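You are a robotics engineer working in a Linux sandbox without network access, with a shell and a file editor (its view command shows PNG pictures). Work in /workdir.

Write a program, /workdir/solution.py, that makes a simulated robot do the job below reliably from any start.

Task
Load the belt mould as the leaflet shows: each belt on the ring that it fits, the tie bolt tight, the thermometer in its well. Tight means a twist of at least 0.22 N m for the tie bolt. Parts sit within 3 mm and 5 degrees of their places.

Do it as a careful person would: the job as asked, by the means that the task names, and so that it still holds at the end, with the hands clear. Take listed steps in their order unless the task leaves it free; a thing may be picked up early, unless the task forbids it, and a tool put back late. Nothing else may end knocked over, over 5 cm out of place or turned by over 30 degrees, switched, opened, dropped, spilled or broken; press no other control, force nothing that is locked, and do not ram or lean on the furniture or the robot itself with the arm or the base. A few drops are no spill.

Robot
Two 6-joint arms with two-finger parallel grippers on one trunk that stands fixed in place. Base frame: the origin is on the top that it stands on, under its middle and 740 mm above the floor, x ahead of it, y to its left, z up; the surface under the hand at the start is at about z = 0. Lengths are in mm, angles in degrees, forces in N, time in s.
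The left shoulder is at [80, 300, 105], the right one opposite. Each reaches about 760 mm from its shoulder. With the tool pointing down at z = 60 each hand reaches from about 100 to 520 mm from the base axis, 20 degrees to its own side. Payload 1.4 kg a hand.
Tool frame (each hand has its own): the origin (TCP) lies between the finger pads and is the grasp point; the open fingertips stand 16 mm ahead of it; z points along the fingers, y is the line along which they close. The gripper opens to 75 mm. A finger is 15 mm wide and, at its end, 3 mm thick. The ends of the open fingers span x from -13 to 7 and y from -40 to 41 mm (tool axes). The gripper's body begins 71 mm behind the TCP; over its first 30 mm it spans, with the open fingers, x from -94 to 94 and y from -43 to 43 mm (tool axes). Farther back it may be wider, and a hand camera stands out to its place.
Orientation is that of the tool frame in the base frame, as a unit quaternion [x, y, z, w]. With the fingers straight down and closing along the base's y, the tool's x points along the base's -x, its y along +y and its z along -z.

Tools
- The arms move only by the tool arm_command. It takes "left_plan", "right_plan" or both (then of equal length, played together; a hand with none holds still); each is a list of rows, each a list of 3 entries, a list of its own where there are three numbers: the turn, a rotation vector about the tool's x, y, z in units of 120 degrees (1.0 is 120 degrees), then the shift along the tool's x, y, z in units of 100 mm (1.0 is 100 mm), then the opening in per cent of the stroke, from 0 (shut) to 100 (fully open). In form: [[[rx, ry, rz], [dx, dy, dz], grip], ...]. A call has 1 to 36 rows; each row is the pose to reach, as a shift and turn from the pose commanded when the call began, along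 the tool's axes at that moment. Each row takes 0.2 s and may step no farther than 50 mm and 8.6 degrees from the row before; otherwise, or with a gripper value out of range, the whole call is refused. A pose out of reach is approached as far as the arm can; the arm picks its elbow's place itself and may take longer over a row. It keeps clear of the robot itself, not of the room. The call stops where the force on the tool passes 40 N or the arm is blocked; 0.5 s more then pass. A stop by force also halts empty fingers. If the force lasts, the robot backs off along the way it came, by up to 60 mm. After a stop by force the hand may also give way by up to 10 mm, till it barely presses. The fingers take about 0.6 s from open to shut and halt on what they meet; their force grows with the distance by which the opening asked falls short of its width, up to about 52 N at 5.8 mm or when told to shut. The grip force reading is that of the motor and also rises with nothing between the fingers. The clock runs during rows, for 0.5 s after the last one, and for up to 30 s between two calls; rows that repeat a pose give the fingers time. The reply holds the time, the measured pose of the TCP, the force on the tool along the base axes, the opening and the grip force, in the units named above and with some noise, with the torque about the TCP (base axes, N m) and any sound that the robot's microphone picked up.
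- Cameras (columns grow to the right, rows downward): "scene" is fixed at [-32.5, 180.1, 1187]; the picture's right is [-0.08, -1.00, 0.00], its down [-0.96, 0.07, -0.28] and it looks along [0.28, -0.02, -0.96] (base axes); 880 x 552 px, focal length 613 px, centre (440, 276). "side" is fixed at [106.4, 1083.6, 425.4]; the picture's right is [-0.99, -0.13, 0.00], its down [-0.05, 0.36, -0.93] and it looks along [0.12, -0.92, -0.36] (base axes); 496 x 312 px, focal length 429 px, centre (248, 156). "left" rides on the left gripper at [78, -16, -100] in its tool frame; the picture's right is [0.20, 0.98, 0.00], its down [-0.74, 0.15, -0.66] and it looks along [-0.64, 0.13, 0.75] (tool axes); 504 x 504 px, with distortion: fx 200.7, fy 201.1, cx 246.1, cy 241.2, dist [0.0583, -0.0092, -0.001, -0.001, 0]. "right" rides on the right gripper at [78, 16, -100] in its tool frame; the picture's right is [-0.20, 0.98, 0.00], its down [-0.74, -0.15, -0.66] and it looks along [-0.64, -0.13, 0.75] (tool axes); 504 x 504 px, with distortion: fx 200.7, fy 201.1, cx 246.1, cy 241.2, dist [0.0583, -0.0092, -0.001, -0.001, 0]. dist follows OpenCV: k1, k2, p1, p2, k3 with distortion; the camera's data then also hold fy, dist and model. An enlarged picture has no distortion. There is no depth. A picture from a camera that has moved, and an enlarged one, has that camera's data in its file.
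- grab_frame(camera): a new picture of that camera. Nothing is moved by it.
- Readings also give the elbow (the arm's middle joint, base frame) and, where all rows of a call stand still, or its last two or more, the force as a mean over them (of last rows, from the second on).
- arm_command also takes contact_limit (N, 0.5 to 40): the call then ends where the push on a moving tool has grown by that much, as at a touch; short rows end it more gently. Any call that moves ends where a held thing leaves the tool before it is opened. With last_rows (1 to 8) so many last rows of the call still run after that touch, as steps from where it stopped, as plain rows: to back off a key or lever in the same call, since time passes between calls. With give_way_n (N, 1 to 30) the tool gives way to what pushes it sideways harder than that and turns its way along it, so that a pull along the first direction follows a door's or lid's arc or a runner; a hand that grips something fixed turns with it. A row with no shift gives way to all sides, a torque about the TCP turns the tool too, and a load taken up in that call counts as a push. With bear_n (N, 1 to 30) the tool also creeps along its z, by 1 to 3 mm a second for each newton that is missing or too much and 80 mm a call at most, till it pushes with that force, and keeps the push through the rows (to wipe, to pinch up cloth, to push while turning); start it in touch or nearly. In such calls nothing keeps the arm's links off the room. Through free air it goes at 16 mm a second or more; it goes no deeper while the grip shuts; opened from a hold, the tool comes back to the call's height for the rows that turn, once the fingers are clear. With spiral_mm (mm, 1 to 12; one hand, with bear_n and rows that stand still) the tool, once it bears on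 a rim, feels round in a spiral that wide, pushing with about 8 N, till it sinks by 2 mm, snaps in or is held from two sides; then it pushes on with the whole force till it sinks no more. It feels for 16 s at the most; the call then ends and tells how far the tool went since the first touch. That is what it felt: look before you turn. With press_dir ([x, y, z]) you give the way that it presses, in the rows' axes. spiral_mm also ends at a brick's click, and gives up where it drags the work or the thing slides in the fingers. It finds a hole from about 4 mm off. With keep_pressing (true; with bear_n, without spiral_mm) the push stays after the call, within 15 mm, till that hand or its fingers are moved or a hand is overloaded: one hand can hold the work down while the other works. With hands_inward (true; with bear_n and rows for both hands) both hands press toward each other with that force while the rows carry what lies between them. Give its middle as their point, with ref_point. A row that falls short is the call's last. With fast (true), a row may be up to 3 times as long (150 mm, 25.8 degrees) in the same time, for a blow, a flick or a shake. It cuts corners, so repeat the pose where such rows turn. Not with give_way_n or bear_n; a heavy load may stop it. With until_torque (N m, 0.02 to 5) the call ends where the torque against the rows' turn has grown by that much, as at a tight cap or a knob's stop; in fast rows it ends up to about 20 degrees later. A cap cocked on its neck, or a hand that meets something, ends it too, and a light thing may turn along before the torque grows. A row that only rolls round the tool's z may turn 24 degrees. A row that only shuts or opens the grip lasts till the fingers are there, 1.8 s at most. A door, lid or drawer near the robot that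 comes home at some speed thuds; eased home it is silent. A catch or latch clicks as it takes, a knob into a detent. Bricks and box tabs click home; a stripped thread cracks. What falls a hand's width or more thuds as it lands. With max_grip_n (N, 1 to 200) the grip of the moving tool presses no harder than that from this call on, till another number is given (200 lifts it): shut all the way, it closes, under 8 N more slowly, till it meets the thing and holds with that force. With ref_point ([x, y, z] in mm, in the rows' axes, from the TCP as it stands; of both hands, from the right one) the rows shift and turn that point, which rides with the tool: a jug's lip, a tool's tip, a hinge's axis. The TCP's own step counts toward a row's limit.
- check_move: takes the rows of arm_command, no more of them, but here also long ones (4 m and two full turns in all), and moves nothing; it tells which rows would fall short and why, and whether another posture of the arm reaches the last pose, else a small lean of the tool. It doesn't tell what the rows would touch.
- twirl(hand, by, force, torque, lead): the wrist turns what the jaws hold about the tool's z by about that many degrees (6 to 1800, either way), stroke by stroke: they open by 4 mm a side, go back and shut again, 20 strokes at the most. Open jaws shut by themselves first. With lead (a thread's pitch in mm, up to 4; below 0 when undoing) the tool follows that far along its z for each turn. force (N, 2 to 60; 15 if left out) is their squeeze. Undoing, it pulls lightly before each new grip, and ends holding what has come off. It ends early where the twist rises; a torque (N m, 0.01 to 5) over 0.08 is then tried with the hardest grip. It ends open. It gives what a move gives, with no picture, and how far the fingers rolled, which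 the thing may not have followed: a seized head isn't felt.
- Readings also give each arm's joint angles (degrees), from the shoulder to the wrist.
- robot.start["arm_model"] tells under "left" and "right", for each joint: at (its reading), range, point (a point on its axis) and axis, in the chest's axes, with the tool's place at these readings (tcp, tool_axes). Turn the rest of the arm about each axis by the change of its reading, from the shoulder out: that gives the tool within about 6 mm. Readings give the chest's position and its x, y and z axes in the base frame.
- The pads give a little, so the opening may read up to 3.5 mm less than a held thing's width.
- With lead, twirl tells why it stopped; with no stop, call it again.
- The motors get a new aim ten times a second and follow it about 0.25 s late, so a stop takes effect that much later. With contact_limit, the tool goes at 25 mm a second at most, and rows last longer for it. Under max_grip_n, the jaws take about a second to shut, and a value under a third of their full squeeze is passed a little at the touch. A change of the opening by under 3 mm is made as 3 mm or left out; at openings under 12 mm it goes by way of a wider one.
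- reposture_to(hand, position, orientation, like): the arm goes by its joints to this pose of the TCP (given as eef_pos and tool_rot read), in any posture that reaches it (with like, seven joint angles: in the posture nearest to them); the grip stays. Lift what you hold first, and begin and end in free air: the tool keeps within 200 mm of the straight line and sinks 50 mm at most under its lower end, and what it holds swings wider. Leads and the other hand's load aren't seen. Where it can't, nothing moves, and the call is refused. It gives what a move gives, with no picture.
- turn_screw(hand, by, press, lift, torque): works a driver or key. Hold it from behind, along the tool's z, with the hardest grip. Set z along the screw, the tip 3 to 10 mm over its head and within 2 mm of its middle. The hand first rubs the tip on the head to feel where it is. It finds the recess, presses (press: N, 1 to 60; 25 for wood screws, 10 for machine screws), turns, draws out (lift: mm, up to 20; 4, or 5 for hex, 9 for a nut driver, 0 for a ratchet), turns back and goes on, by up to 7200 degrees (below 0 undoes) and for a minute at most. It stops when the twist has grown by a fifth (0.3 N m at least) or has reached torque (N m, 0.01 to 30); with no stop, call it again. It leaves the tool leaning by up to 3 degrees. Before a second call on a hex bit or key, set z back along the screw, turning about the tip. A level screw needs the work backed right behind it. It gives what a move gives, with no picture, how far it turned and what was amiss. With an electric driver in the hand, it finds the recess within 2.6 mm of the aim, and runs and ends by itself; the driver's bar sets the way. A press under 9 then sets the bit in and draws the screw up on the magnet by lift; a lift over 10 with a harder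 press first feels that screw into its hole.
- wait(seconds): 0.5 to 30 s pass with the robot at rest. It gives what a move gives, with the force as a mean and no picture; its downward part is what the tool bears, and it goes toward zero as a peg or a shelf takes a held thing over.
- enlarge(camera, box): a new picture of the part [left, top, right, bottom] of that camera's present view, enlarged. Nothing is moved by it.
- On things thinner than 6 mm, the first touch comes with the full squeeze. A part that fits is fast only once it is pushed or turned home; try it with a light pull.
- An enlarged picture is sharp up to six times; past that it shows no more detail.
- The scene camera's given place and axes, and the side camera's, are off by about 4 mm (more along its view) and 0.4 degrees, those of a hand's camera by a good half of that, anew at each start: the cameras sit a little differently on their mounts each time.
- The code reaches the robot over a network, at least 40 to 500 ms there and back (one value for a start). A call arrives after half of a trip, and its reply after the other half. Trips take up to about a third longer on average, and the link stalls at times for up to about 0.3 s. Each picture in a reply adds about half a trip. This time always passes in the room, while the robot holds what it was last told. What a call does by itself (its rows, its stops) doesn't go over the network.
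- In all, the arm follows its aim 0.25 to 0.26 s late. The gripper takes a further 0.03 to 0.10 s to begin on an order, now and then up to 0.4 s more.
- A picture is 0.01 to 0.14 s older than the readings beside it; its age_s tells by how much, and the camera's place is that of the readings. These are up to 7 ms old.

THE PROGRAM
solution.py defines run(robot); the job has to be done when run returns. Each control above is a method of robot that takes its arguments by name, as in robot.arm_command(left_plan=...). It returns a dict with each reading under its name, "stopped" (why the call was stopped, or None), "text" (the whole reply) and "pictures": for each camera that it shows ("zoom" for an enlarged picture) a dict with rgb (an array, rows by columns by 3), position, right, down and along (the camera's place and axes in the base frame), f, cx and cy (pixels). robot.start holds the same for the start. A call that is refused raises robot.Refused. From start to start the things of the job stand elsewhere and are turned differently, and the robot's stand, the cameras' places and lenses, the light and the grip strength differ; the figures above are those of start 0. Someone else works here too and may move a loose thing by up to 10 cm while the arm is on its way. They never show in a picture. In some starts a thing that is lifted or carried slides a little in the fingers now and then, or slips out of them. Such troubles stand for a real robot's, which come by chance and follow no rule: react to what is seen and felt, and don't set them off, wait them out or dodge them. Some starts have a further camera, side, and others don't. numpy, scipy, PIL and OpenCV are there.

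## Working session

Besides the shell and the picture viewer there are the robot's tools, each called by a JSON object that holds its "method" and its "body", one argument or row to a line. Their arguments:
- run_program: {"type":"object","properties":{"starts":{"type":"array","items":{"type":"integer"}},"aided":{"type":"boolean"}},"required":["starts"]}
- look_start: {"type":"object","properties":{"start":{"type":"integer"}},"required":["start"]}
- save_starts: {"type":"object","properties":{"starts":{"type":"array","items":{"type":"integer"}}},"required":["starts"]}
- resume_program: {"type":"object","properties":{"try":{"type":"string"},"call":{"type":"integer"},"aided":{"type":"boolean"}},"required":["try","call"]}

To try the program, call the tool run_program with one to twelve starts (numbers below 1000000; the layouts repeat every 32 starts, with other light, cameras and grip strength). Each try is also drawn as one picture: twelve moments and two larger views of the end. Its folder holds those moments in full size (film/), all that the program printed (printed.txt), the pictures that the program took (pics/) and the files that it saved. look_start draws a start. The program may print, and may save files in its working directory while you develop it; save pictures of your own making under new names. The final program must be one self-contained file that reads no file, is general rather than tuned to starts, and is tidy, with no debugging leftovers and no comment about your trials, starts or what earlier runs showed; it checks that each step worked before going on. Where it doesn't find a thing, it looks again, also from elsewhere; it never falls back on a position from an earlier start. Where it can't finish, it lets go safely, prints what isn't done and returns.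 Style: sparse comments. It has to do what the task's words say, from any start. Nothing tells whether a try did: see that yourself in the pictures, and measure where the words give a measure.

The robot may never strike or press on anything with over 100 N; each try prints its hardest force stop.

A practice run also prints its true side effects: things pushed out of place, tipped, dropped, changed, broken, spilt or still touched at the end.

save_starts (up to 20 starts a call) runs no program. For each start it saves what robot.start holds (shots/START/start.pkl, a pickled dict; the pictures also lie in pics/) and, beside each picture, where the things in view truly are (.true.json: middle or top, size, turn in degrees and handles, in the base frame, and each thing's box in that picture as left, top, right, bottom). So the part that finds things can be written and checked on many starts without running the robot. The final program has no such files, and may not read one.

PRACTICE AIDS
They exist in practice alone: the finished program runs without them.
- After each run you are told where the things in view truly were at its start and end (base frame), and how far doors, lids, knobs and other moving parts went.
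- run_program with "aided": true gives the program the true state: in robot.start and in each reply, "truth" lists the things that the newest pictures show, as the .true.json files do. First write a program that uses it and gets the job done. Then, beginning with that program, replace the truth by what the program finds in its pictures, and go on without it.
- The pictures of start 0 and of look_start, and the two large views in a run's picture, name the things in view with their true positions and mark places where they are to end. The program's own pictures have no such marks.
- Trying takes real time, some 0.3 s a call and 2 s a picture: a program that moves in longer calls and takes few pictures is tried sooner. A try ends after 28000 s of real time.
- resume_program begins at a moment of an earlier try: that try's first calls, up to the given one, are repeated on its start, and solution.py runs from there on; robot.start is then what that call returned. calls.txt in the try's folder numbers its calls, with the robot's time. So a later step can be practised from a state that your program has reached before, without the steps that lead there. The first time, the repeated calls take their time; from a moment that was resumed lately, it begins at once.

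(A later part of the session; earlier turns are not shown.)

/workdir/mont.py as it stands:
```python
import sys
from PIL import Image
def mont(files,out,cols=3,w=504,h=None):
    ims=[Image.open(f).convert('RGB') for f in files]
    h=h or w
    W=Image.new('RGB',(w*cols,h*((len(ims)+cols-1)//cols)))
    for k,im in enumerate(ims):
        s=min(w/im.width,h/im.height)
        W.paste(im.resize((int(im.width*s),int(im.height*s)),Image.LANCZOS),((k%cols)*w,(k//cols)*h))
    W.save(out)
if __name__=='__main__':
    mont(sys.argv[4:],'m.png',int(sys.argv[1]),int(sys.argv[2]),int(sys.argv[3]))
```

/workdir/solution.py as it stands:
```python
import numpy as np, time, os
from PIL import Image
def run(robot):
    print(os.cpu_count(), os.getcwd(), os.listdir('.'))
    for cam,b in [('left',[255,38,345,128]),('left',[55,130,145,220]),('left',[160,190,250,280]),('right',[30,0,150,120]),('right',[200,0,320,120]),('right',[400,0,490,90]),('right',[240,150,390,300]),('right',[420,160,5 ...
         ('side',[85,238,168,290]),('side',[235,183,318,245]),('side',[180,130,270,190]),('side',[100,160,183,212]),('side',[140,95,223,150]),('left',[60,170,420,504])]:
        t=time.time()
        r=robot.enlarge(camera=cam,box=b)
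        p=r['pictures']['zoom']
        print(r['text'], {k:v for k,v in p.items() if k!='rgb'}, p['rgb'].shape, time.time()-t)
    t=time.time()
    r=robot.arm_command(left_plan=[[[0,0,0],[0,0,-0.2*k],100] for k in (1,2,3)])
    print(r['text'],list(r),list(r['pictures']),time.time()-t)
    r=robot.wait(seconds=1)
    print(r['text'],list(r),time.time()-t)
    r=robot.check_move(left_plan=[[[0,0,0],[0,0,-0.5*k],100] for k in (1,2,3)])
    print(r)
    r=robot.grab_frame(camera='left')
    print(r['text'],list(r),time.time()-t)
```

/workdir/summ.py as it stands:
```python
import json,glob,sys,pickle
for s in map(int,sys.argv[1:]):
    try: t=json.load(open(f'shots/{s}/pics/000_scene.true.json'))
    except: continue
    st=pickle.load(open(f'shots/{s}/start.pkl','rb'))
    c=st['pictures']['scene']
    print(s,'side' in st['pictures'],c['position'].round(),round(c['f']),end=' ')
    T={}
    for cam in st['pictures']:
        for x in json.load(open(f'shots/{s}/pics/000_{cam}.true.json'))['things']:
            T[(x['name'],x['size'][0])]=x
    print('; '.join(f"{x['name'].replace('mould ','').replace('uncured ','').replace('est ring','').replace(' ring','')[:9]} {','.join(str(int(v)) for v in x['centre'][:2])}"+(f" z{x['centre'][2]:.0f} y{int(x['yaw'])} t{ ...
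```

View /workdir/m2.png

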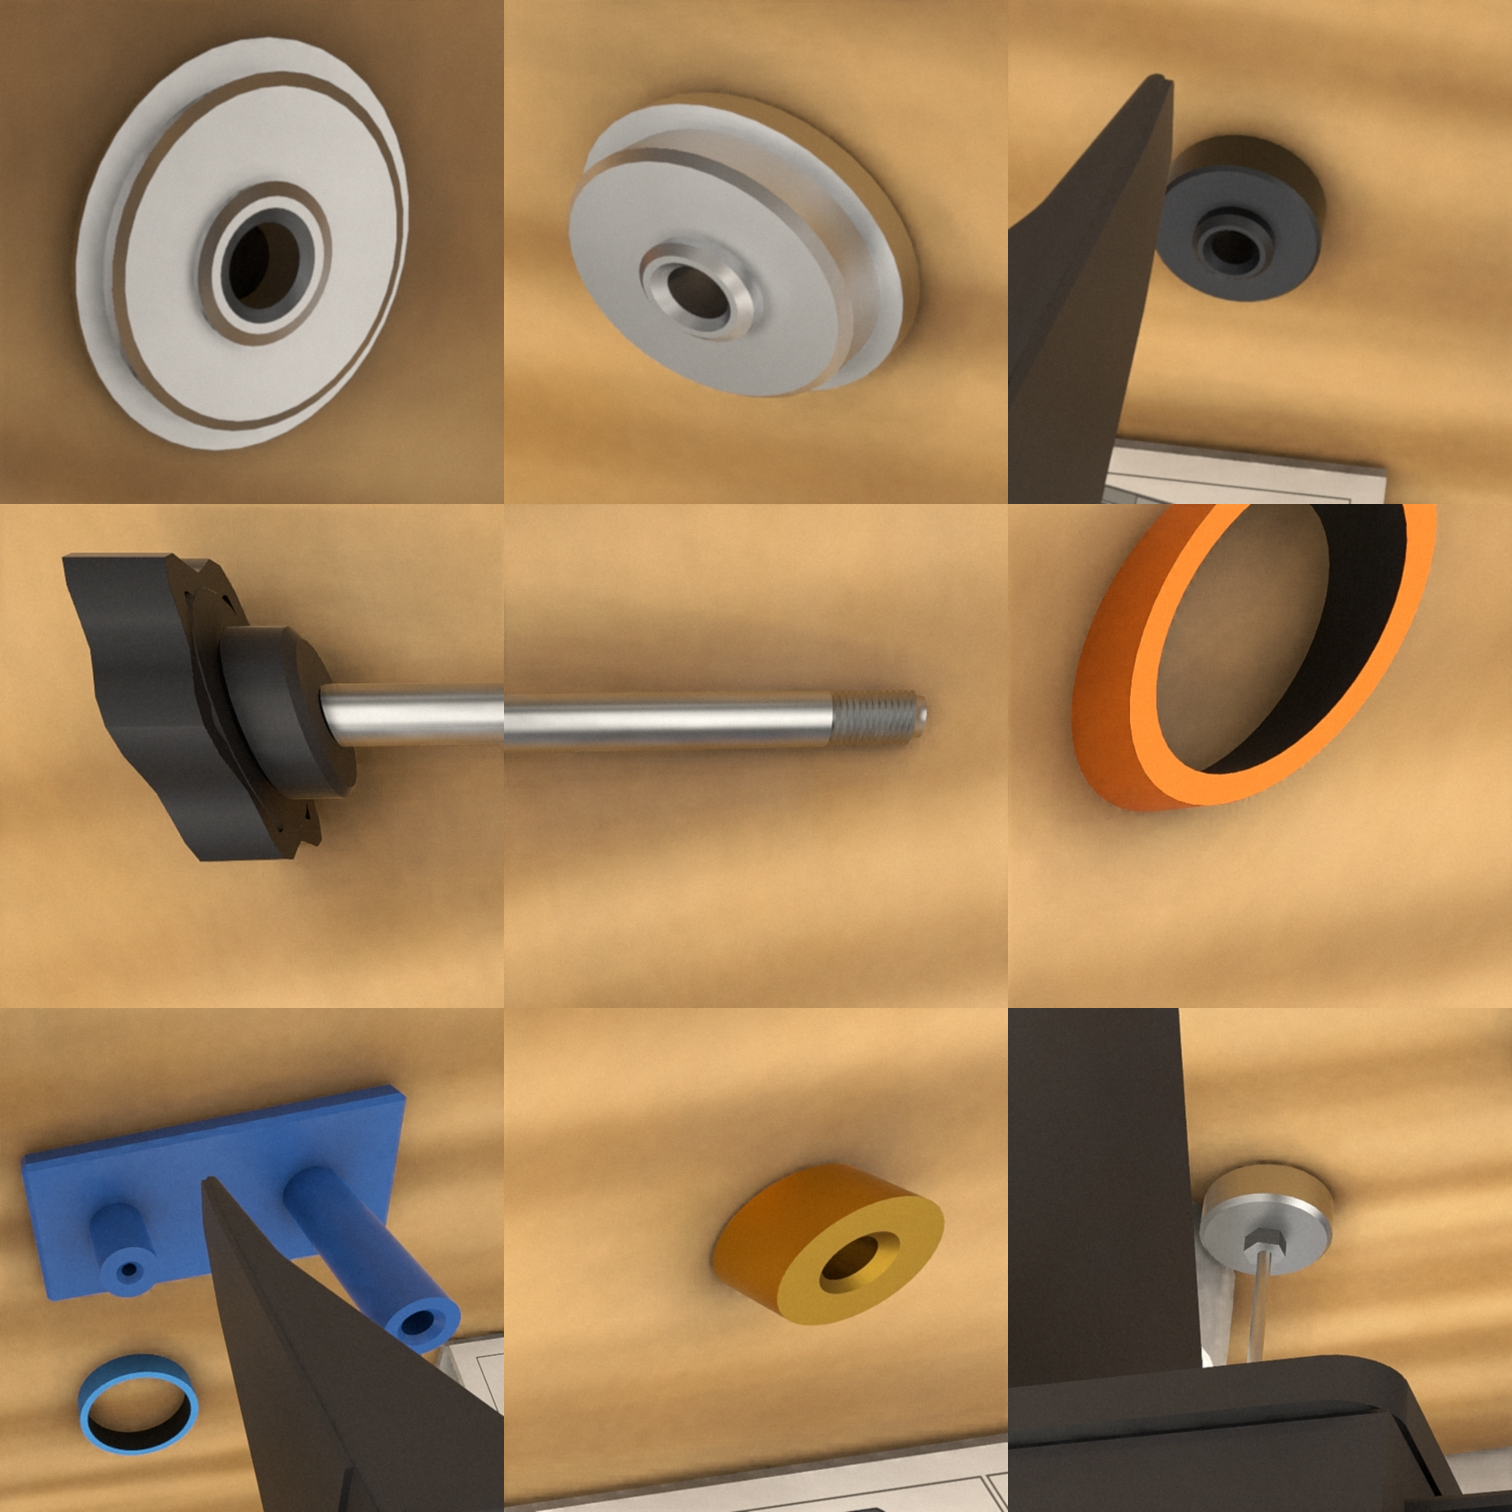

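View /workdir/m.png

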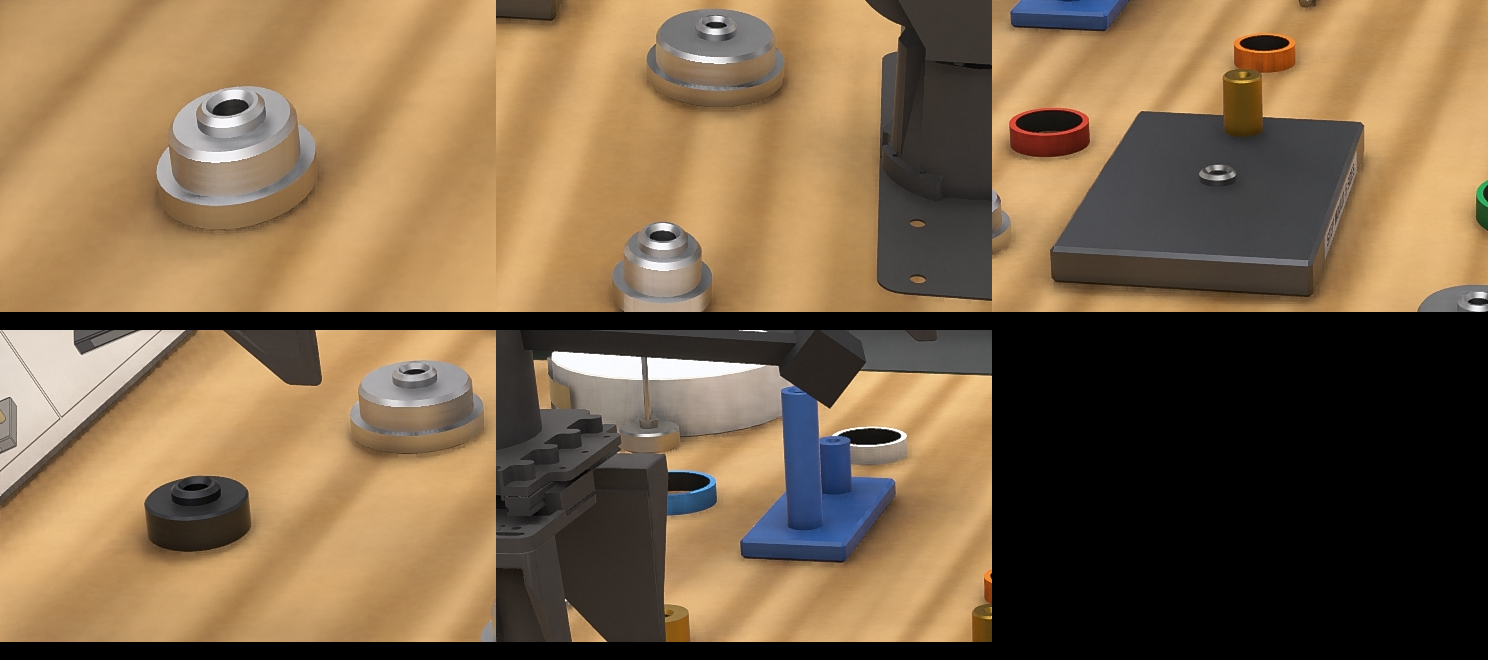

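```bash
cd /workdir; mkdir -p dev; cat > dev/k0.py <<'E'
import pickle,numpy as np,json
from scipy.spatial.transform import Rotation as Rot
np.set_printoptions(precision=3,suppress=True,linewidth=150)
for s in (0,14,9):
  st=pickle.load(open(f'shots/{s}/start.pkl','rb'))
  for h in ('left','right'):
    m=st['arm_model'][h]
    P=np.array(m['point']);A=np.array(m['axis']);at=np.array(m['at'])
    q0=np.array([0,0,0,90,0,90,0.])
    T=np.eye(4);pts=[];ax=[]
    for i in range(7):
        pts.append(T[:3,:3]@P[i]+T[:3,3]);ax.append(T[:3,:3]@A[i])
        if i==2: continue
        R=Rot.from_rotvec(A[i]/np.linalg.norm(A[i])*np.radians(q0[i]-at[i])).as_matrix()
        M=np.eye(4);M[:3,:3]=R;M[:3,3]=P[i]-R@P[i];T=T@M
    print(s,h,at,m['range'] if s==0 else '');
    if s==0: print(np.c_[pts,ax])
    print(T[:3,:3]@m['tcp']+T[:3,3],(T[:3,:3]@np.array(m['tool_axes']).T).T.ravel(), np.array(pts)[[3,4,5,6]].ravel())
for s in range(32):
    try: st=pickle.load(open(f'shots/{s}/start.pkl','rb'))
    except: continue
    T={}
    for cam in st['pictures']:
        for x in json.load(open(f'shots/{s}/pics/000_{cam}.true.json'))['things']:
            T[(x['name'],x['size'][0])]=x
    out=[]
    for k,x in T.items():
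        c=x['centre'];rl=np.hypot(c[0]-60,c[1]-300);rr=np.hypot(c[0]-60,c[1]+300)
        if k[0]=='mould base': out.insert(0,f'BASE {rl:.0f}/{rr:.0f}')
        elif k[1]<100 and (min(rl,rr)>520 or min(rl,rr)<150 or np.hypot(*c[:2])<135): out.append(f'{k[0][-4:]}{k[1]:.0f} {rl:.0f}/{rr:.0f}/m{np.hypot(*c[:2]):.0f}')
    print(s,'; '.join(out))
E
python3 dev/k0.py; grep -A3 "out of reach" runs/004_start0/printed.txt | head -2
```

```text
0 left [ 0.52 25.21  0.   76.51 79.04 89.51  0.58] [[-148.0, 173.0], [-88.0, 118.0], [0.0, 0.0], [2.0, 175.0], [-88.0, 88.0], [2.0, 178.0], [-118.0, 118.0]]
[[ 60.    300.    -40.9     0.      0.     -1.   ]
 [ 80.001 299.982  -0.     -0.      1.      0.   ]
 [ 80.001 299.982  -0.      0.      0.      0.   ]
 [ 80.033 299.994 264.065  -0.      1.      0.   ]
 [324.962 299.981 324.068  -0.      1.     -0.   ]
 [399.044 300.033 363.556  -0.     -0.      1.   ]
 [434.272 299.978 324.121  -1.     -0.     -0.   ]]
[565.276 300.042 280.065] [ 0.  0. -1. -0.  1.  0.  1.  0.  0.] [ 80.033 299.994 264.065 324.962 299.981 324.068 399.044 300.033 363.556 434.272 299.978 324.121]
0 right [ 0.58 26.27  0.   73.83 81.69 89.55  0.74] [[-148.0, 173.0], [-88.0, 118.0], [0.0, 0.0], [2.0, 175.0], [-88.0, 88.0], [2.0, 178.0], [-118.0, 118.0]]
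[[  60.    -300.     -40.9      0.       0.       1.   ]
 [  80.001 -300.002   -0.       0.       1.       0.   ]
 [  80.001 -300.002    0.       0.       0.       0.   ]
 [  80.025 -299.983  264.086    0.       1.       0.   ]
 [ 325.014 -299.931  324.078    0.       1.       0.   ]
 [ 399.018 -300.008  363.51     0.      -0.      -1.   ]
 [ 434.368 -299.977  324.096    1.       0.       0.   ]]
[ 565.316 -299.991  280.075] [ 0. -0. -1. -0.  1.  0.  1.  0.  0.] [  80.025 -299.983  264.086  325.014 -299.931  324.078  399.018 -300.008  363.51   434.368 -299.977  324.096]
14 left [-59.39  22.46   0.    81.36  75.69  90.47 -58.96] 
[565.309 300.002 280.084] [-0.  0. -1. -0.  1.  0.  1.  0. -0.] [ 80.005 299.943 264.031 324.979 299.981 324.087 399.019 299.99  363.535 434.283 299.974 324.028]
14 right [-16.56  25.64   0.    74.67  81.42  90.17 -15.69] 
[ 565.211 -300.037  279.98 ] [-0. -0. -1.  0.  1. -0.  1.  0. -0.] [  80.016 -299.935  263.99   324.986 -299.982  324.002  398.928 -299.966  363.493  434.236 -300.021  324.005]
9 left [-16.63  23.95   0.    77.27  78.91  90.24 -16.96] 
[565.237 300.023 280.054] [ 0.  0. -1.  0.  1.  0.  1. -0.  0.] [ 79.949 300.019 263.998 324.986 299.989 324.024 398.996 300.027 363.549 434.286 300.023 324.013]
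9 right [ 0.44 26.24  0.   73.55 82.35 89.61  0.5 ] 
[ 565.264 -299.972  280.075] [-0.  0. -1. -0.  1.  0.  1.  0.  0.] [  79.981 -299.964  263.996  324.949 -299.997  324.024  398.926 -299.974  363.515  434.223 -299.993  324.106]
0 BASE 316/469; ring60 126/545/m287; eter38 874/552/m716
1 BASE 529/338; ring60 310/302/m119; belt48 857/569/m714; belt42 693/556/m610
2 BASE 387/387; ring36 296/312/m111
3 BASE 387/387; ring36 126/588/m331
4 BASE 316/469; belt48 787/633/m706
5 BASE 317/401; belt60 357/247/m110; ring36 143/486/m226; over38 111/629/m361
6 BASE 387/387; ring54 133/555/m302
7 BASE 355/578; ring60 665/866/m768; ring48 644/1012/m841; ring42 609/770/m684; ring36 633/924/m785
8 BASE 316/469; llar28 138/574/m322
9 belt60 797/547/m668; ring48 225/377/m113; ring42 179/429/m128; belt42 488/148/m232; ring36 347/255/m95; llar28 393/233/m87
10 BASE 379/628; ring54 602/928/m773; ring48 638/1067/m868; belt48 398/202/m115; belt42 148/562/m314; ring36 628/867/m750; over38 525/629/m554
11 BASE 316/469; belt48 775/529/m646
12 BASE 469/316; belt48 874/551/m716; eter38 1030/591/m825
13 ring48 139/675/m407
14 ring60 625/1018/m834; belt60 492/127/m188; belt36 288/329/m133; over38 593/840/m717
15 BASE 316/469; belt48 784/572/m673
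16 BASE 387/387
17 BASE 316/469; ring60 112/551/m289; belt48 359/251/m126
18 belt60 196/406/m112; over38 144/736/m434
19 BASE 265/557; belt54 707/544/m612; ring36 118/523/m259
20 BASE 316/469; belt48 363/241/m111; ring42 147/470/m205
21 BASE 316/469; ring36 120/556/m297
22 BASE 265/557; belt54 493/131/m227; ring48 525/950/m748
23 BASE 387/387
24 BASE 316/469; llar28 109/623/m356
25 BASE 379/628; ring54 590/973/m792; belt42 307/305/m121; ring36 763/969/m875; over38 639/858/m750; llar28 564/723/m632
27 BASE 355/578; belt54 336/280/m133; ring42 550/870/m713
28 BASE 387/387; over38 542/546/m514
29 BASE 387/387
30 BASE 316/469; ring48 113/597/m334
31 BASE 316/469; ring36 115/688/m407
left hand out of reach, approached as far as the arm can: row 3 (row 3: joint 4 at its end (1 is at the shoulder); short by 20.0 mm and 0.0 degrees)
right_eef_pos: [397.3, -294.3, 119.0]
```

```bash
cd /workdir
cat > dev/base0.py <<'E'
import numpy as np, pickle
from scipy.spatial.transform import Rotation as Rot
def rx(a): return Rot.from_euler('x',a,degrees=True).as_matrix()
def ry(a): return Rot.from_euler('y',a,degrees=True).as_matrix()
def rz(a): return Rot.from_euler('z',a,degrees=True).as_matrix()
def pose(R=np.eye(3),p=(0,0,0)):
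    T=np.eye(4);T[:3,:3]=R;T[:3,3]=p;return T
SIDE={'left':1,'right':-1}
def frames(h,q):
    # q in right-arm sense
    F=[pose(rz(q[0]),(60,300*SIDE[h],64))]
    F.append(F[-1]@pose(ry(q[1]),(20,0,41)))
    F.append(F[-1]@pose(ry(q[2]-90),(0,0,264)))
    F.append(F[-1]@pose(ry(q[3]),(245,0,60)))
    F.append(F[-1]@pose(rz(90-q[4]),(74,0,0)))
    F.append(F[-1]@pose(rx(q[5])))
    F.append(F[-1]@pose(ry(90),(166.27,0,-44)))
    return F
def fk(h,q): return frames(h,q)[-1]
def joints(h,r):
    q=np.array(r[h+'_joint angles'])[[0,1,3,4,5,6]]
    if h=='left': q=q*[-1,1,1,1,-1,-1]+[0,0,0,0,180,0]
    return q
def reading(h,r): return pose(Rot.from_quat(r[h+'_tool_rot']).as_matrix(),r[h+'_eef_pos'])
def ik(h,T):
    R=T[:3,:3];W=T[:3,3]-R@[44,0,166.27]-[60,300*SIDE[h],105]
    q1=np.degrees(np.arctan2(W[1],W[0]));M=rz(-q1)@R@ry(-90)
    a=M[:,0];s=np.degrees(np.arcsin(np.clip(a[1],-1,1)));p=np.degrees(np.arctan2(-a[2],a[0]))
    N=rz(-s)@ry(-p)@M;q6=np.degrees(np.arctan2(N[2,1],N[1,1]))
    u=np.hypot(W[0],W[1])-20-74*np.cos(np.radians(p));v=W[2]+74*np.sin(np.radians(p))
    L=np.hypot(245,60);d=np.hypot(u,v);c=(d*d-264**2-L*L)/(2*264*L)
    if abs(c)>1: return None
    e=np.arccos(c);q2=np.degrees(np.arctan2(u,v)-np.arctan2(L*np.sin(e),264+L*c));q3=np.degrees(e+np.arctan2(60,245))
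    return np.array([q1,q2,q3,p-q2-q3+90,90-s,q6])
def down(x,y,z,yaw=0,tilt=0):
    return pose(rz(yaw)@ry(180-tilt),(x,y,z))
class Arm:
    def __init__(s,robot,h,r):
        s.robot=robot;s.h=h;s.r=r;s.cmd=reading(h,r);s.grip=100
    def rows(s,Ts,grip=None):
        if grip is not None: s.grip=grip
        I=np.linalg.inv(s.cmd);out=[]
        for T in Ts:
            D=I@T;out.append([(Rot.from_matrix(D[:3,:3]).as_rotvec(degrees=True)/120).tolist(),(D[:3,3]/100).tolist(),s.grip])
        return out
    def play(s,Ts,grip=None,**k):
        for i in range(0,len(Ts),36):
            s.r=s.robot.arm_command(**{s.h+'_plan':s.rows(Ts[i:i+36],grip)},**k);s.cmd=Ts[i:i+36][-1]
            if s.r['stopped'] or 'reach' in s.r['text']: print('!!',s.r['stopped'],[l for l in s.r['text'].split('\n') if 'reach' in l])
        return s.r
    def jmove(s,T,step=35,hold=1):
        a,b=ik(s.h,s.cmd),ik(s.h,T)
        n=1
        while True:
            Ts=[fk(s.h,a+(b-a)*k/n) for k in range(n+1)]
            if all(np.linalg.norm(A[:3,3]-B[:3,3])<step and Rot.from_matrix(A[:3,:3].T@B[:3,:3]).magnitude()<0.14 for A,B in zip(Ts,Ts[1:])): break
            n+=1
        return s.play(Ts[1:]+[Ts[-1]]*hold)
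    def sync(s,T):
        s.r=s.robot.reposture_to(hand=s.h,position=T[:3,3].tolist(),orientation=Rot.from_matrix(T[:3,:3]).as_quat().tolist());s.cmd=T
        return s.r
E
cat > dev/t1.py <<'E'
exec(open('dev/base0.py').read())
np.set_printoptions(precision=2,suppress=True)
for s in (0,14):
    st=pickle.load(open(f'shots/{s}/start.pkl','rb'))
    for h in SIDE:
        q=joints(h,st);T=reading(h,st);print(q,ik(h,T),(fk(h,q)-T)[:3].ravel())
E
python3 dev/t1.py
cat > dev/e1.py <<'E'
def run(robot):
    rng=np.random.default_rng(1)
    log=[]
    for h in SIDE:
        A=Arm(robot,h,robot.start);sg=SIDE[h]
        r=A.sync(down(380,300*sg,140));print(r['text'])
        n=0
        while n<22:
            az=rng.uniform(-65,5)*sg;rad=rng.uniform(220,400)
            T=down(60+rad*np.cos(np.radians(az)),300*sg+rad*np.sin(np.radians(az)),rng.uniform(135,190),az+rng.uniform(-90,90),rng.choice([0,10,20,30]))
            q=ik(h,T)
            if q is None or abs(q[3])>85 or abs(q[5])>110 or T[0,3]>410: continue
            n+=1
            for rep in range(2 if n%4==0 else 1):
                if rep: A.jmove(fk(h,q+np.sign(qp-q)*-4*np.array([1,0.5,0.5,0.5,1,1])))
                else: qp=ik(h,A.cmd)
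                r=A.jmove(T)
                p=robot.grab_frame(camera=h)['pictures'][h]
                print(h,q.round(1),(ik(h,reading(h,r))-q).round(2),(reading(h,r)-T)[:3,3].round(1),r[h+'_force'])
                log.append((h,T,{k:v for k,v in r.items() if k!='pictures'},p))
        A.jmove(down(250,400*sg,150,30*sg,10))
    pickle.dump(log,open('log.pkl','wb'))
E
cat dev/base0.py dev/e1.py > solution.py
```

```text
[-0.5 25.2 76.5 79.  90.5 -0.6] [-0.52 25.22 76.5  79.08 90.47 -0.63] [-0.    0.    0.    0.32  0.   -0.   -0.    0.04 -0.   -0.   -0.    0.04]
[ 0.6 26.3 73.8 81.7 89.5  0.7] [ 0.58 26.35 73.72 81.76 89.52  0.8 ] [-0.   -0.    0.   -0.06 -0.    0.    0.    0.12 -0.    0.   -0.   -0.08]
[59.4 22.5 81.4 75.7 89.5 59. ] [59.32 22.45 81.38 75.7  89.45 58.98] [ 0.   -0.    0.   -0.38 -0.    0.   -0.    0.06 -0.   -0.   -0.   -0.4 ]
[-16.6  25.6  74.7  81.4  90.2 -15.7] [-16.56  25.62  74.69  81.44  90.15 -15.64] [-0.   -0.    0.   -0.   -0.    0.   -0.   -0.47 -0.   -0.   -0.    0.05]
```

{"method": "run_program", "body": {
  "starts": [0,32,2]
}}

```text
start 0: the program ran to its end; ended at 197 s after 122 calls; force stops 0; side effects: none; picture: runs/005_start0/film.png
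truly, at the start (base frame, mm): largest mould ring middle [167.0, 234.0, 13.0], turned -67.0 degrees; uncured belt middle [151.0, 83.0, 6.0], turned -8.0 degrees; large mould ring middle [423.0, 148.0, 13.0], turned -117.0 degrees; uncured belt middle [555.0, -265.0, 6.0], turned 108.0 degrees; medium mould ring middle [320.0, 329.0, 13.0], turned -162.0 degrees; uncured belt middle [462.0, -383.0, 6.0], turned 103.0 degrees; small mould ring middle [383.0, 523.0, 13.0], turned 25.0 degrees; uncured belt middle [411.0, 18.0, 6.0], turned 110.0 degrees; smallest mould ring middle [172.0, 412.0, 13.0], turned -86.0 degrees; uncured belt middle [321.0, -124.0, 6.0], turned 156.0 degrees; mould cover middle [476.0, 253.0, 10.0], turned 76.0 degrees; thrust collar middle [486.0, -29.0, 8.0], turned 46.0 degrees; dial thermometer middle [606.0, -382.0, 34.0], turned -117.0 degrees; tie bolt middle [301.0, -312.0, 12.0], turned 32.0 degrees; bolt holder middle [455.0, -230.0, 45.0], turned -90.0 degrees; mould base middle [305.0, 100.0, 24.0], turned -90.0 degrees
truly, at the end (base frame, mm): largest mould ring middle [167.0, 234.0, 13.0], turned -67.0 degrees; uncured belt middle [151.0, 83.0, 6.0], turned -8.0 degrees; large mould ring middle [423.0, 148.0, 13.0], turned -117.0 degrees; uncured belt middle [555.0, -265.0, 6.0], turned 108.0 degrees; medium mould ring middle [320.0, 329.0, 13.0], turned -162.0 degrees; uncured belt middle [462.0, -383.0, 6.0], turned 103.0 degrees; small mould ring middle [383.0, 523.0, 13.0], turned 25.0 degrees; uncured belt middle [411.0, 18.0, 6.0], turned 110.0 degrees; smallest mould ring middle [172.0, 412.0, 13.0], turned -86.0 degrees; uncured belt middle [321.0, -124.0, 6.0], turned 156.0 degrees; mould cover middle [476.0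, 253.0, 10.0], turned 76.0 degrees; thrust collar middle [486.0, -29.0, 8.0], turned 46.0 degrees; dial thermometer middle [606.0, -382.0, 34.0], turned -117.0 degrees; tie bolt middle [301.0, -312.0, 12.0], turned 32.0 degrees; bolt holder middle [455.0, -230.0, 45.0], turned -90.0 degrees; mould base middle [305.0, 100.0, 24.0], turned -90.0 degrees
.9 117.2  62.7] [ 0.34  0.79 -0.64 -0.1  -0.38 -0.3 ] [ 2.8  3.3 -0. ] [1.7, 2.3, 2.3]
right [  1.4  -1.4  90.2  84.   83.  -43.8] [ 0.45 -0.53  0.78 -0.5   0.36  0.86] [-1.5  1.4 -1.1] [-3.0, 0.5, -1.9]
right [40.8  5.9 91.1 64.4 97.5 21.1] [ 0.01 -0.16 -0.54  0.47 -0.47 -0.27] [-1.   0.8  3.2] [0.3, 0.1, 2.1]
right [ 65.7   2.8  86.7  75.1 102.8  38.7] [-0.25  0.14  1.06 -0.46 -0.58 -0.41] [-0.7 -1.3 -5.6] [0.1, -1.7, -1.0]
right [ 65.7   2.8  86.7  75.1 102.8  38.7] [ 0.53 -0.61 -0.09  0.1   0.58  0.82] [-1.7  0.1  3.6] [-0.5, 0.7, 2.1]
right [ 15.2   6.3  92.   78.4  80.6 -70. ] [-0.12 -0.35 -0.87  0.29  0.3  -0.05] [ 2.1 -1.   5.6] [-0.1, 0.4, -1.1]
right [ 25.9   4.6  91.6  56.9 103.6  24.8] [-0.27  0.67 -0.4   0.67 -0.49 -0.37] [-0.4 -0.8 -2.8] [2.1, 0.5, 0.7]
right [ 63.9 -11.5 110.3  51.3  92.4   4.2] [-0.23  0.45 -0.2   0.06  0.52  0.6 ] [ 2.4 -0.2 -1.2] [1.4, 3.4, 2.5]
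right [ 57.3 -10.2 104.3  67.2  97.2  20.3] [ 0.48 -0.12  0.32 -0.06 -0.61 -0.34] [-3.7  1.1 -1.1] [-0.1, 0.4, -0.9]
right [ 57.3 -10.2 104.3  67.2  97.2  20.3] [-0.37  0.84 -1.06  0.57  0.4   0.49] [3.3 0.5 1.4] [1.7, 0.7, 1.5]
right [ 20.2   6.1  88.8  56.7  79.8 -18.2] [ 0.45  0.26 -0.21  0.06  0.65  0.44] [ 0.1  1.5 -0.7] [-0.6, -0.5, -1.1]
right [ 52.   17.2  79.4  79.7 119.8  82.6] [-0.23 -0.19  0.14 -0.12 -0.53 -0.53] [-0.5 -0.5  0.1] [-1.5, -3.5, -0.8]
right [ 24.4   2.6  95.1  54.3  78.8 -20.1] [ 0.29  0.89 -0.9   0.72  0.71  0.34] [ 1.   0.5 -1.3] [1.6, 1.7, 0.9]
right [ 61.8 -11.7 104.1  68.1  85.4 -12.7] [-1.11  0.15 -0.19 -0.42 -0.95 -1.38] [4.2 1.  0.7] [2.1, 2.0, 1.6]
right [ 61.8 -11.7 104.1  68.1  85.4 -12.7] [ 0.08 -0.62  1.47 -0.18  0.53  0.21] [-1.4 -4.8 -4.7] [-1.8, -1.9, -1.6]
right [-10.1   0.   95.9  84.1  90.   55.6] [ 0.37 -0.46  0.92 -0.59 -0.32 -0.42] [-1.4  2.6 -1.9] [-1.7, 0.7, -2.9]
right [11.8 -0.4 99.9 78.5 99.8 78.5] [-0.16  0.26 -0.51  0.19 -0.47 -0.19] [1.1 0.9 1.2] [1.3, 0.2, 0.8]
right [ 59.3  12.2  83.1  84.7  90.  -74.6] [-0.1  -0.39  0.58 -0.25  0.45  0.45] [ 0.6 -2.5 -0.1] [-1.4, -2.6, -1.1]
right [ 74.1  -9.3 106.5  79.3 119.8  82.9] [-0.15  0.44 -0.53  0.23 -0.67 -0.34] [-1.   1.3  0.2] [1.0, 2.1, 2.0]
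right [ 74.1  -9.3 106.5  79.3 119.8  82.9] [0.52 0.   0.09 0.11 0.25 0.81] [-1.4  0.6 -0.2] [-1.1, -1.7, -2.3]
right [ 25.2  -7.8 105.8  66.5 102.8  38.5] [-0.33 -0.2   0.55  0.15  0.34  0.02] [-1.6 -3.5 -1.8] [-3.2, 0.1, -3.2]
right [58.3  7.  89.6 83.3 90.   5.7] [-0.37 -0.59  0.78 -0.24  0.57  0.33] [ 1.4 -3.6 -0.6] [-1.0, -2.8, -3.5]

start 32: the program ran to its end; ended at 157 s after 122 calls; force stops 0; side effects: none; picture: runs/005_start32/film.png
truly, at the start (base frame, mm): largest mould ring middle [167.0, 234.0, 13.0], turned -67.0 degrees; uncured belt middle [151.0, 83.0, 6.0], turned -8.0 degrees; large mould ring middle [423.0, 148.0, 13.0], turned -117.0 degrees; uncured belt middle [555.0, -265.0, 6.0], turned 108.0 degrees; medium mould ring middle [320.0, 329.0, 13.0], turned -162.0 degrees; uncured belt middle [462.0, -383.0, 6.0], turned 103.0 degrees; small mould ring middle [383.0, 523.0, 13.0], turned 25.0 degrees; uncured belt middle [411.0, 18.0, 6.0], turned 110.0 degrees; smallest mould ring middle [172.0, 412.0, 13.0], turned -86.0 degrees; uncured belt middle [321.0, -124.0, 6.0], turned 156.0 degrees; mould cover middle [476.0, 253.0, 10.0], turned 76.0 degrees; thrust collar middle [486.0, -29.0, 8.0], turned 46.0 degrees; dial thermometer middle [606.0, -382.0, 34.0], turned -117.0 degrees; tie bolt middle [301.0, -312.0, 12.0], turned 32.0 degrees; bolt holder middle [455.0, -230.0, 45.0], turned -90.0 degrees; mould base middle [305.0, 100.0, 24.0], turned -90.0 degrees
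truly, at the end (base frame, mm): largest mould ring middle [167.0, 234.0, 13.0], turned -67.0 degrees; uncured belt middle [151.0, 83.0, 6.0], turned -8.0 degrees; large mould ring middle [423.0, 148.0, 13.0], turned -117.0 degrees; uncured belt middle [555.0, -265.0, 6.0], turned 108.0 degrees; medium mould ring middle [320.0, 329.0, 13.0], turned -162.0 degrees; uncured belt middle [462.0, -383.0, 6.0], turned 103.0 degrees; small mould ring middle [383.0, 523.0, 13.0], turned 25.0 degrees; uncured belt middle [411.0, 18.0, 6.0], turned 110.0 degrees; smallest mould ring middle [172.0, 412.0, 13.0], turned -86.0 degrees; uncured belt middle [321.0, -124.0, 6.0], turned 156.0 degrees; mould cover middle [476.0, 253.0, 10.0], turned 76.0 degrees; thrust collar middle [486.0, -29.0, 8.0], turned 46.0 degrees; dial thermometer middle [606.0, -382.0, 34.0], turned -117.0 degrees; tie bolt middle [301.0, -312.0, 12.0], turned 32.0 degrees; bolt holder middle [455.0, -230.0, 45.0], turned -90.0 degrees; mould base middle [305.0, 100.0, 24.0], turned -90.0 degrees
7] [ 0.33  0.29 -0.18 -0.39 -0.33 -0.49] [ 1.8  2.8 -0.2] [-0.2, -0.6, -0.2]
right [  1.4  -1.4  90.2  84.   83.  -43.8] [ 0.41 -0.42  0.71 -0.38  0.62  0.43] [-1.4  0.2 -1.2] [-2.2, 1.1, -2.2]
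right [40.8  5.9 91.1 64.4 97.5 21.1] [-0.2  -0.39 -0.61  0.5  -0.52 -0.49] [-0.3 -0.2  4.8] [0.0, 0.5, 2.0]
right [ 65.7   2.8  86.7  75.1 102.8  38.7] [-0.39  0.85  0.44 -0.24 -0.63 -0.4 ] [ 0.7  0.3 -6.3] [0.9, -0.3, -1.8]
right [ 65.7   2.8  86.7  75.1 102.8  38.7] [ 0.16 -0.54 -0.14 -0.09  0.11  0.13] [-0.5  0.3  3.5] [-0.8, 0.3, 0.3]
right [ 15.2   6.3  92.   78.4  80.6 -70. ] [ 0.32 -0.46 -0.27 -0.39  0.55  0.63] [1.8 0.7 3.6] [0.9, 0.6, 1.7]
right [ 25.9   4.6  91.6  56.9 103.6  24.8] [-0.17  0.5  -0.06  0.13 -0.4  -0.34] [ 0.2 -0.1 -3. ] [3.2, 0.7, 2.8]
right [ 63.9 -11.5 110.3  51.3  92.4   4.2] [-0.23  0.58 -0.51  0.19  0.43  0.62] [ 2.5  0.6 -0.2] [1.9, 2.9, 2.0]
right [ 57.3 -10.2 104.3  67.2  97.2  20.3] [ 0.26 -0.19  0.59 -0.47 -0.52 -0.48] [-2.2  0.9 -1.9] [-1.6, -1.7, -3.1]
right [ 57.3 -10.2 104.3  67.2  97.2  20.3] [-0.15  0.7  -0.7   0.5   0.63  0.54] [ 2.4 -0.2  0.3] [2.1, 2.9, 1.5]
right [ 20.2   6.1  88.8  56.7  79.8 -18.2] [ 0.33 -0.47  0.68  0.39  0.76  0.55] [-4.4 -1.3 -1.7] [-3.1, -0.4, -1.4]
right [ 52.   17.2  79.4  79.7 119.8  82.6] [-0.21 -0.58  0.64 -0.53 -0.26 -0.72] [-0.3 -1.4  0.4] [-2.0, -3.3, -1.3]
right [ 24.4   2.6  95.1  54.3  78.8 -20.1] [ 0.31  0.57 -0.36  0.35  0.49  0.38] [-0.1  0.9 -1.9] [2.0, 2.5, 0.3]
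right [ 61.8 -11.7 104.1  68.1  85.4 -12.7] [-0.37  0.52 -0.58 -0.42 -0.56 -0.55] [2.5 3.7 1.1] [2.4, 0.9, 1.3]
right [ 61.8 -11.7 104.1  68.1  85.4 -12.7] [ 0.17 -0.46  0.63  0.48  0.29  0.27] [-2.3 -4.1 -1.6] [-2.0, -1.1, -1.3]
right [-10.1   0.   95.9  84.1  90.   55.6] [ 0.05 -0.22  0.37 -0.18 -0.36 -0.84] [-1.2  1.1 -0.5] [-1.9, 0.3, -0.9]
right [11.8 -0.4 99.9 78.5 99.8 78.5] [-0.19  0.37 -0.3   0.35 -0.48 -0.24] [-0.3  0.5 -0.2] [0.6, -1.0, 1.0]
right [ 59.3  12.2  83.1  84.7  90.  -74.6] [-0.22 -0.43  0.5  -0.11  0.34  0.59] [ 0.6 -3.1  0.4] [-1.1, -3.3, -2.1]
right [ 74.1  -9.3 106.5  79.3 119.8  82.9] [-0.23  0.41 -0.33  0.07 -0.54 -0.54] [-0.4  0.8 -0.5] [0.6, 2.1, 1.5]
right [ 74.1  -9.3 106.5  79.3 119.8  82.9] [ 0.31 -0.54  0.77 -0.44  0.32  0.01] [-0.7 -1.1 -1.1] [-1.6, -1.2, -1.2]
right [ 25.2  -7.8 105.8  66.5 102.8  38.5] [ 0.4  -0.5   0.85  0.16  0.55  0.38] [-3.9 -1.3 -2. ] [-2.8, -0.5, -1.0]
right [58.3  7.  89.6 83.3 90.   5.7] [-0.31 -0.4   0.42 -0.29  0.44  0.55] [ 1.6 -1.7 -0.1] [-0.2, -1.0, -1.0]

start 2: the program ran to its end; ended at 184 s after 122 calls; force stops 0; side effects: none; picture: runs/005_start2/film.png
truly, at the start (base frame, mm): largest mould ring middle [439.0, 178.0, 13.0], turned 179.0 degrees; uncured belt middle [107.0, -119.0, 6.0], turned 86.0 degrees; large mould ring middle [436.0, -93.0, 13.0], turned -164.0 degrees; uncured belt middle [242.0, -155.0, 6.0], turned 60.0 degrees; medium mould ring middle [322.0, 315.0, 13.0], turned 119.0 degrees; uncured belt middle [436.0, -175.0, 6.0], turned -86.0 degrees; small mould ring middle [239.0, 383.0, 13.0], turned 59.0 degrees; uncured belt middle [330.0, -262.0, 6.0], turned -97.0 degrees; smallest mould ring middle [111.0, 8.0, 13.0], turned -125.0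 degrees; uncured belt middle [218.0, -319.0, 6.0], turned -81.0 degrees; mould cover middle [435.0, 93.0, 10.0], turned -131.0 degrees; thrust collar middle [360.0, 186.0, 8.0], turned 143.0 degrees; dial thermometer middle [255.0, -204.0, 34.0], turned -54.0 degrees; tie bolt middle [548.0, -371.0, 12.0], turned 31.0 degrees; bolt holder middle [455.0, -330.0, 45.0], turned -90.0 degrees; mould base middle [305.0, 0.0, 24.0], turned -90.0 degrees
truly, at the end (base frame, mm): largest mould ring middle [439.0, 178.0, 13.0], turned 179.0 degrees; uncured belt middle [107.0, -119.0, 6.0], turned 86.0 degrees; large mould ring middle [436.0, -93.0, 13.0], turned -164.0 degrees; uncured belt middle [242.0, -155.0, 6.0], turned 60.0 degrees; medium mould ring middle [322.0, 315.0, 13.0], turned 119.0 degrees; uncured belt middle [436.0, -175.0, 6.0], turned -86.0 degrees; small mould ring middle [239.0, 383.0, 13.0], turned 59.0 degrees; uncured belt middle [330.0, -262.0, 6.0], turned -97.0 degrees; smallest mould ring middle [111.0, 8.0, 13.0], turned -125.0 degrees; uncured belt middle [218.0, -319.0, 6.0], turned -81.0 degrees; mould cover middle [435.0, 93.0, 10.0], turned -131.0 degrees; thrust collar middle [360.0, 186.0, 8.0], turned 143.0 degrees; dial thermometer middle [255.0, -204.0, 34.0], turned -54.0 degrees; tie bolt middle [548.0, -371.0, 12.0], turned 31.0 degrees; bolt holder middle [455.0, -330.0, 45.0], turned -90.0 degrees; mould base middle [305.0, 0.0, 24.0], turned -90.0 degrees
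62.7] [ 0.41  0.17 -0.   -0.86 -0.53 -0.38] [ 2.9  4.1 -0.4] [1.7, 2.0, 1.2]
right [  1.4  -1.4  90.2  84.   83.  -43.8] [ 0.49 -0.5   0.62 -0.48  0.65  0.38] [-0.8  0.5 -0.5] [-3.2, 1.0, -1.5]
right [40.8  5.9 91.1 64.4 97.5 21.1] [-0.15 -0.23  0.15  0.76 -0.57 -0.57] [-3.4 -2.4 -0.1] [-1.6, -0.8, 0.0]
right [ 65.7   2.8  86.7  75.1 102.8  38.7] [-0.2   0.96  0.26 -0.3  -0.57 -0.23] [ 0.3  1.7 -6. ] [0.7, -0.4, -2.0]
right [ 65.7   2.8  86.7  75.1 102.8  38.7] [ 0.38 -0.31 -0.94  0.57  0.35  0.44] [-1.   0.8  5.9] [0.3, 1.6, 2.5]
right [ 15.2   6.3  92.   78.4  80.6 -70. ] [ 0.37 -0.6  -0.18 -0.48  0.59  0.36] [1.9 0.8 3.9] [0.5, 0.4, 1.6]
right [ 25.9   4.6  91.6  56.9 103.6  24.8] [ 0.03  0.44  0.36  0.48 -0.36 -0.06] [-2.9 -0.1 -5.4] [0.8, -0.7, -0.2]
right [ 63.9 -11.5 110.3  51.3  92.4   4.2] [-0.5   0.23 -0.46  0.64  0.23  0.04] [ 2.6 -2.1  0.6] [0.6, 1.1, 0.0]
right [ 57.3 -10.2 104.3  67.2  97.2  20.3] [ 0.19 -0.44  0.68 -0.58 -0.31 -0.49] [-1.5  0.3 -1.2] [-0.7, -1.0, -2.5]
right [ 57.3 -10.2 104.3  67.2  97.2  20.3] [-0.13  0.23 -0.18  0.32  0.24  0.24] [ 0.7 -1.  -0.2] [2.2, 1.6, 2.5]
right [ 20.2   6.1  88.8  56.7  79.8 -18.2] [-0.08 -0.63  0.87  0.29  0.26  0.38] [-4.2 -2.7 -1.5] [-5.0, -0.8, -3.1]
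right [ 52.   17.2  79.4  79.7 119.8  82.6] [-0.18 -0.55  0.31 -0.03 -0.47 -0.4 ] [-1.3 -1.3  1.5] [-1.3, -3.2, -2.0]
right [ 24.4   2.6  95.1  54.3  78.8 -20.1] [ 0.4   0.81 -0.72  0.69  0.56  0.59] [-0.2  1.4 -1.7] [1.5, 0.8, 1.2]
right [ 61.8 -11.7 104.1  68.1  85.4 -12.7] [ 0.11  0.4  -0.66 -0.26 -0.34  0.22] [0.3 4.1 1.9] [1.0, 1.6, 0.7]
right [ 61.8 -11.7 104.1  68.1  85.4 -12.7] [ 0.72 -0.33  0.51  0.69  0.74  0.8 ] [-3.8 -3.8 -1.7] [-1.7, -1.5, -1.4]
right [-10.1   0.   95.9  84.1  90.   55.6] [ 0.14 -0.55  0.69 -0.33 -0.17 -0.49] [-1.9  1.2 -0.6] [-0.9, 0.8, -1.4]
right [11.8 -0.4 99.9 78.5 99.8 78.5] [ 0.13 -0.5  -0.34  0.48 -0.64 -0.15] [-1.7  2.2  3.8] [-1.2, -1.1, 0.4]
right [ 59.3  12.2  83.1  84.7  90.  -74.6] [-0.04 -0.67  0.59 -0.42  0.28  0.51] [ 0.1 -1.7  1.1] [0.6, -0.3, 0.3]
right [ 74.1  -9.3 106.5  79.3 119.8  82.9] [-0.33  0.49 -0.49  0.41 -0.5  -0.33] [-0.1  0.  -0.1] [0.2, 2.2, 1.1]
right [ 74.1  -9.3 106.5  79.3 119.8  82.9] [ 0.08 -0.5   0.71 -0.55  0.29  0.22] [ 0.3 -0.7 -1. ] [0.2, -2.0, -2.3]
right [ 25.2  -7.8 105.8  66.5 102.8  38.5] [ 0.05 -0.51  1.19 -0.14  0.41  0.16] [-3.5 -2.6 -3.5] [-1.0, -0.6, -2.7]
right [58.3  7.  89.6 83.3 90.   5.7] [-0.29 -0.43  0.58 -0.53  0.24  0.16] [ 1.5 -1.2 -0.7] [0.6, -0.5, -0.5]
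```

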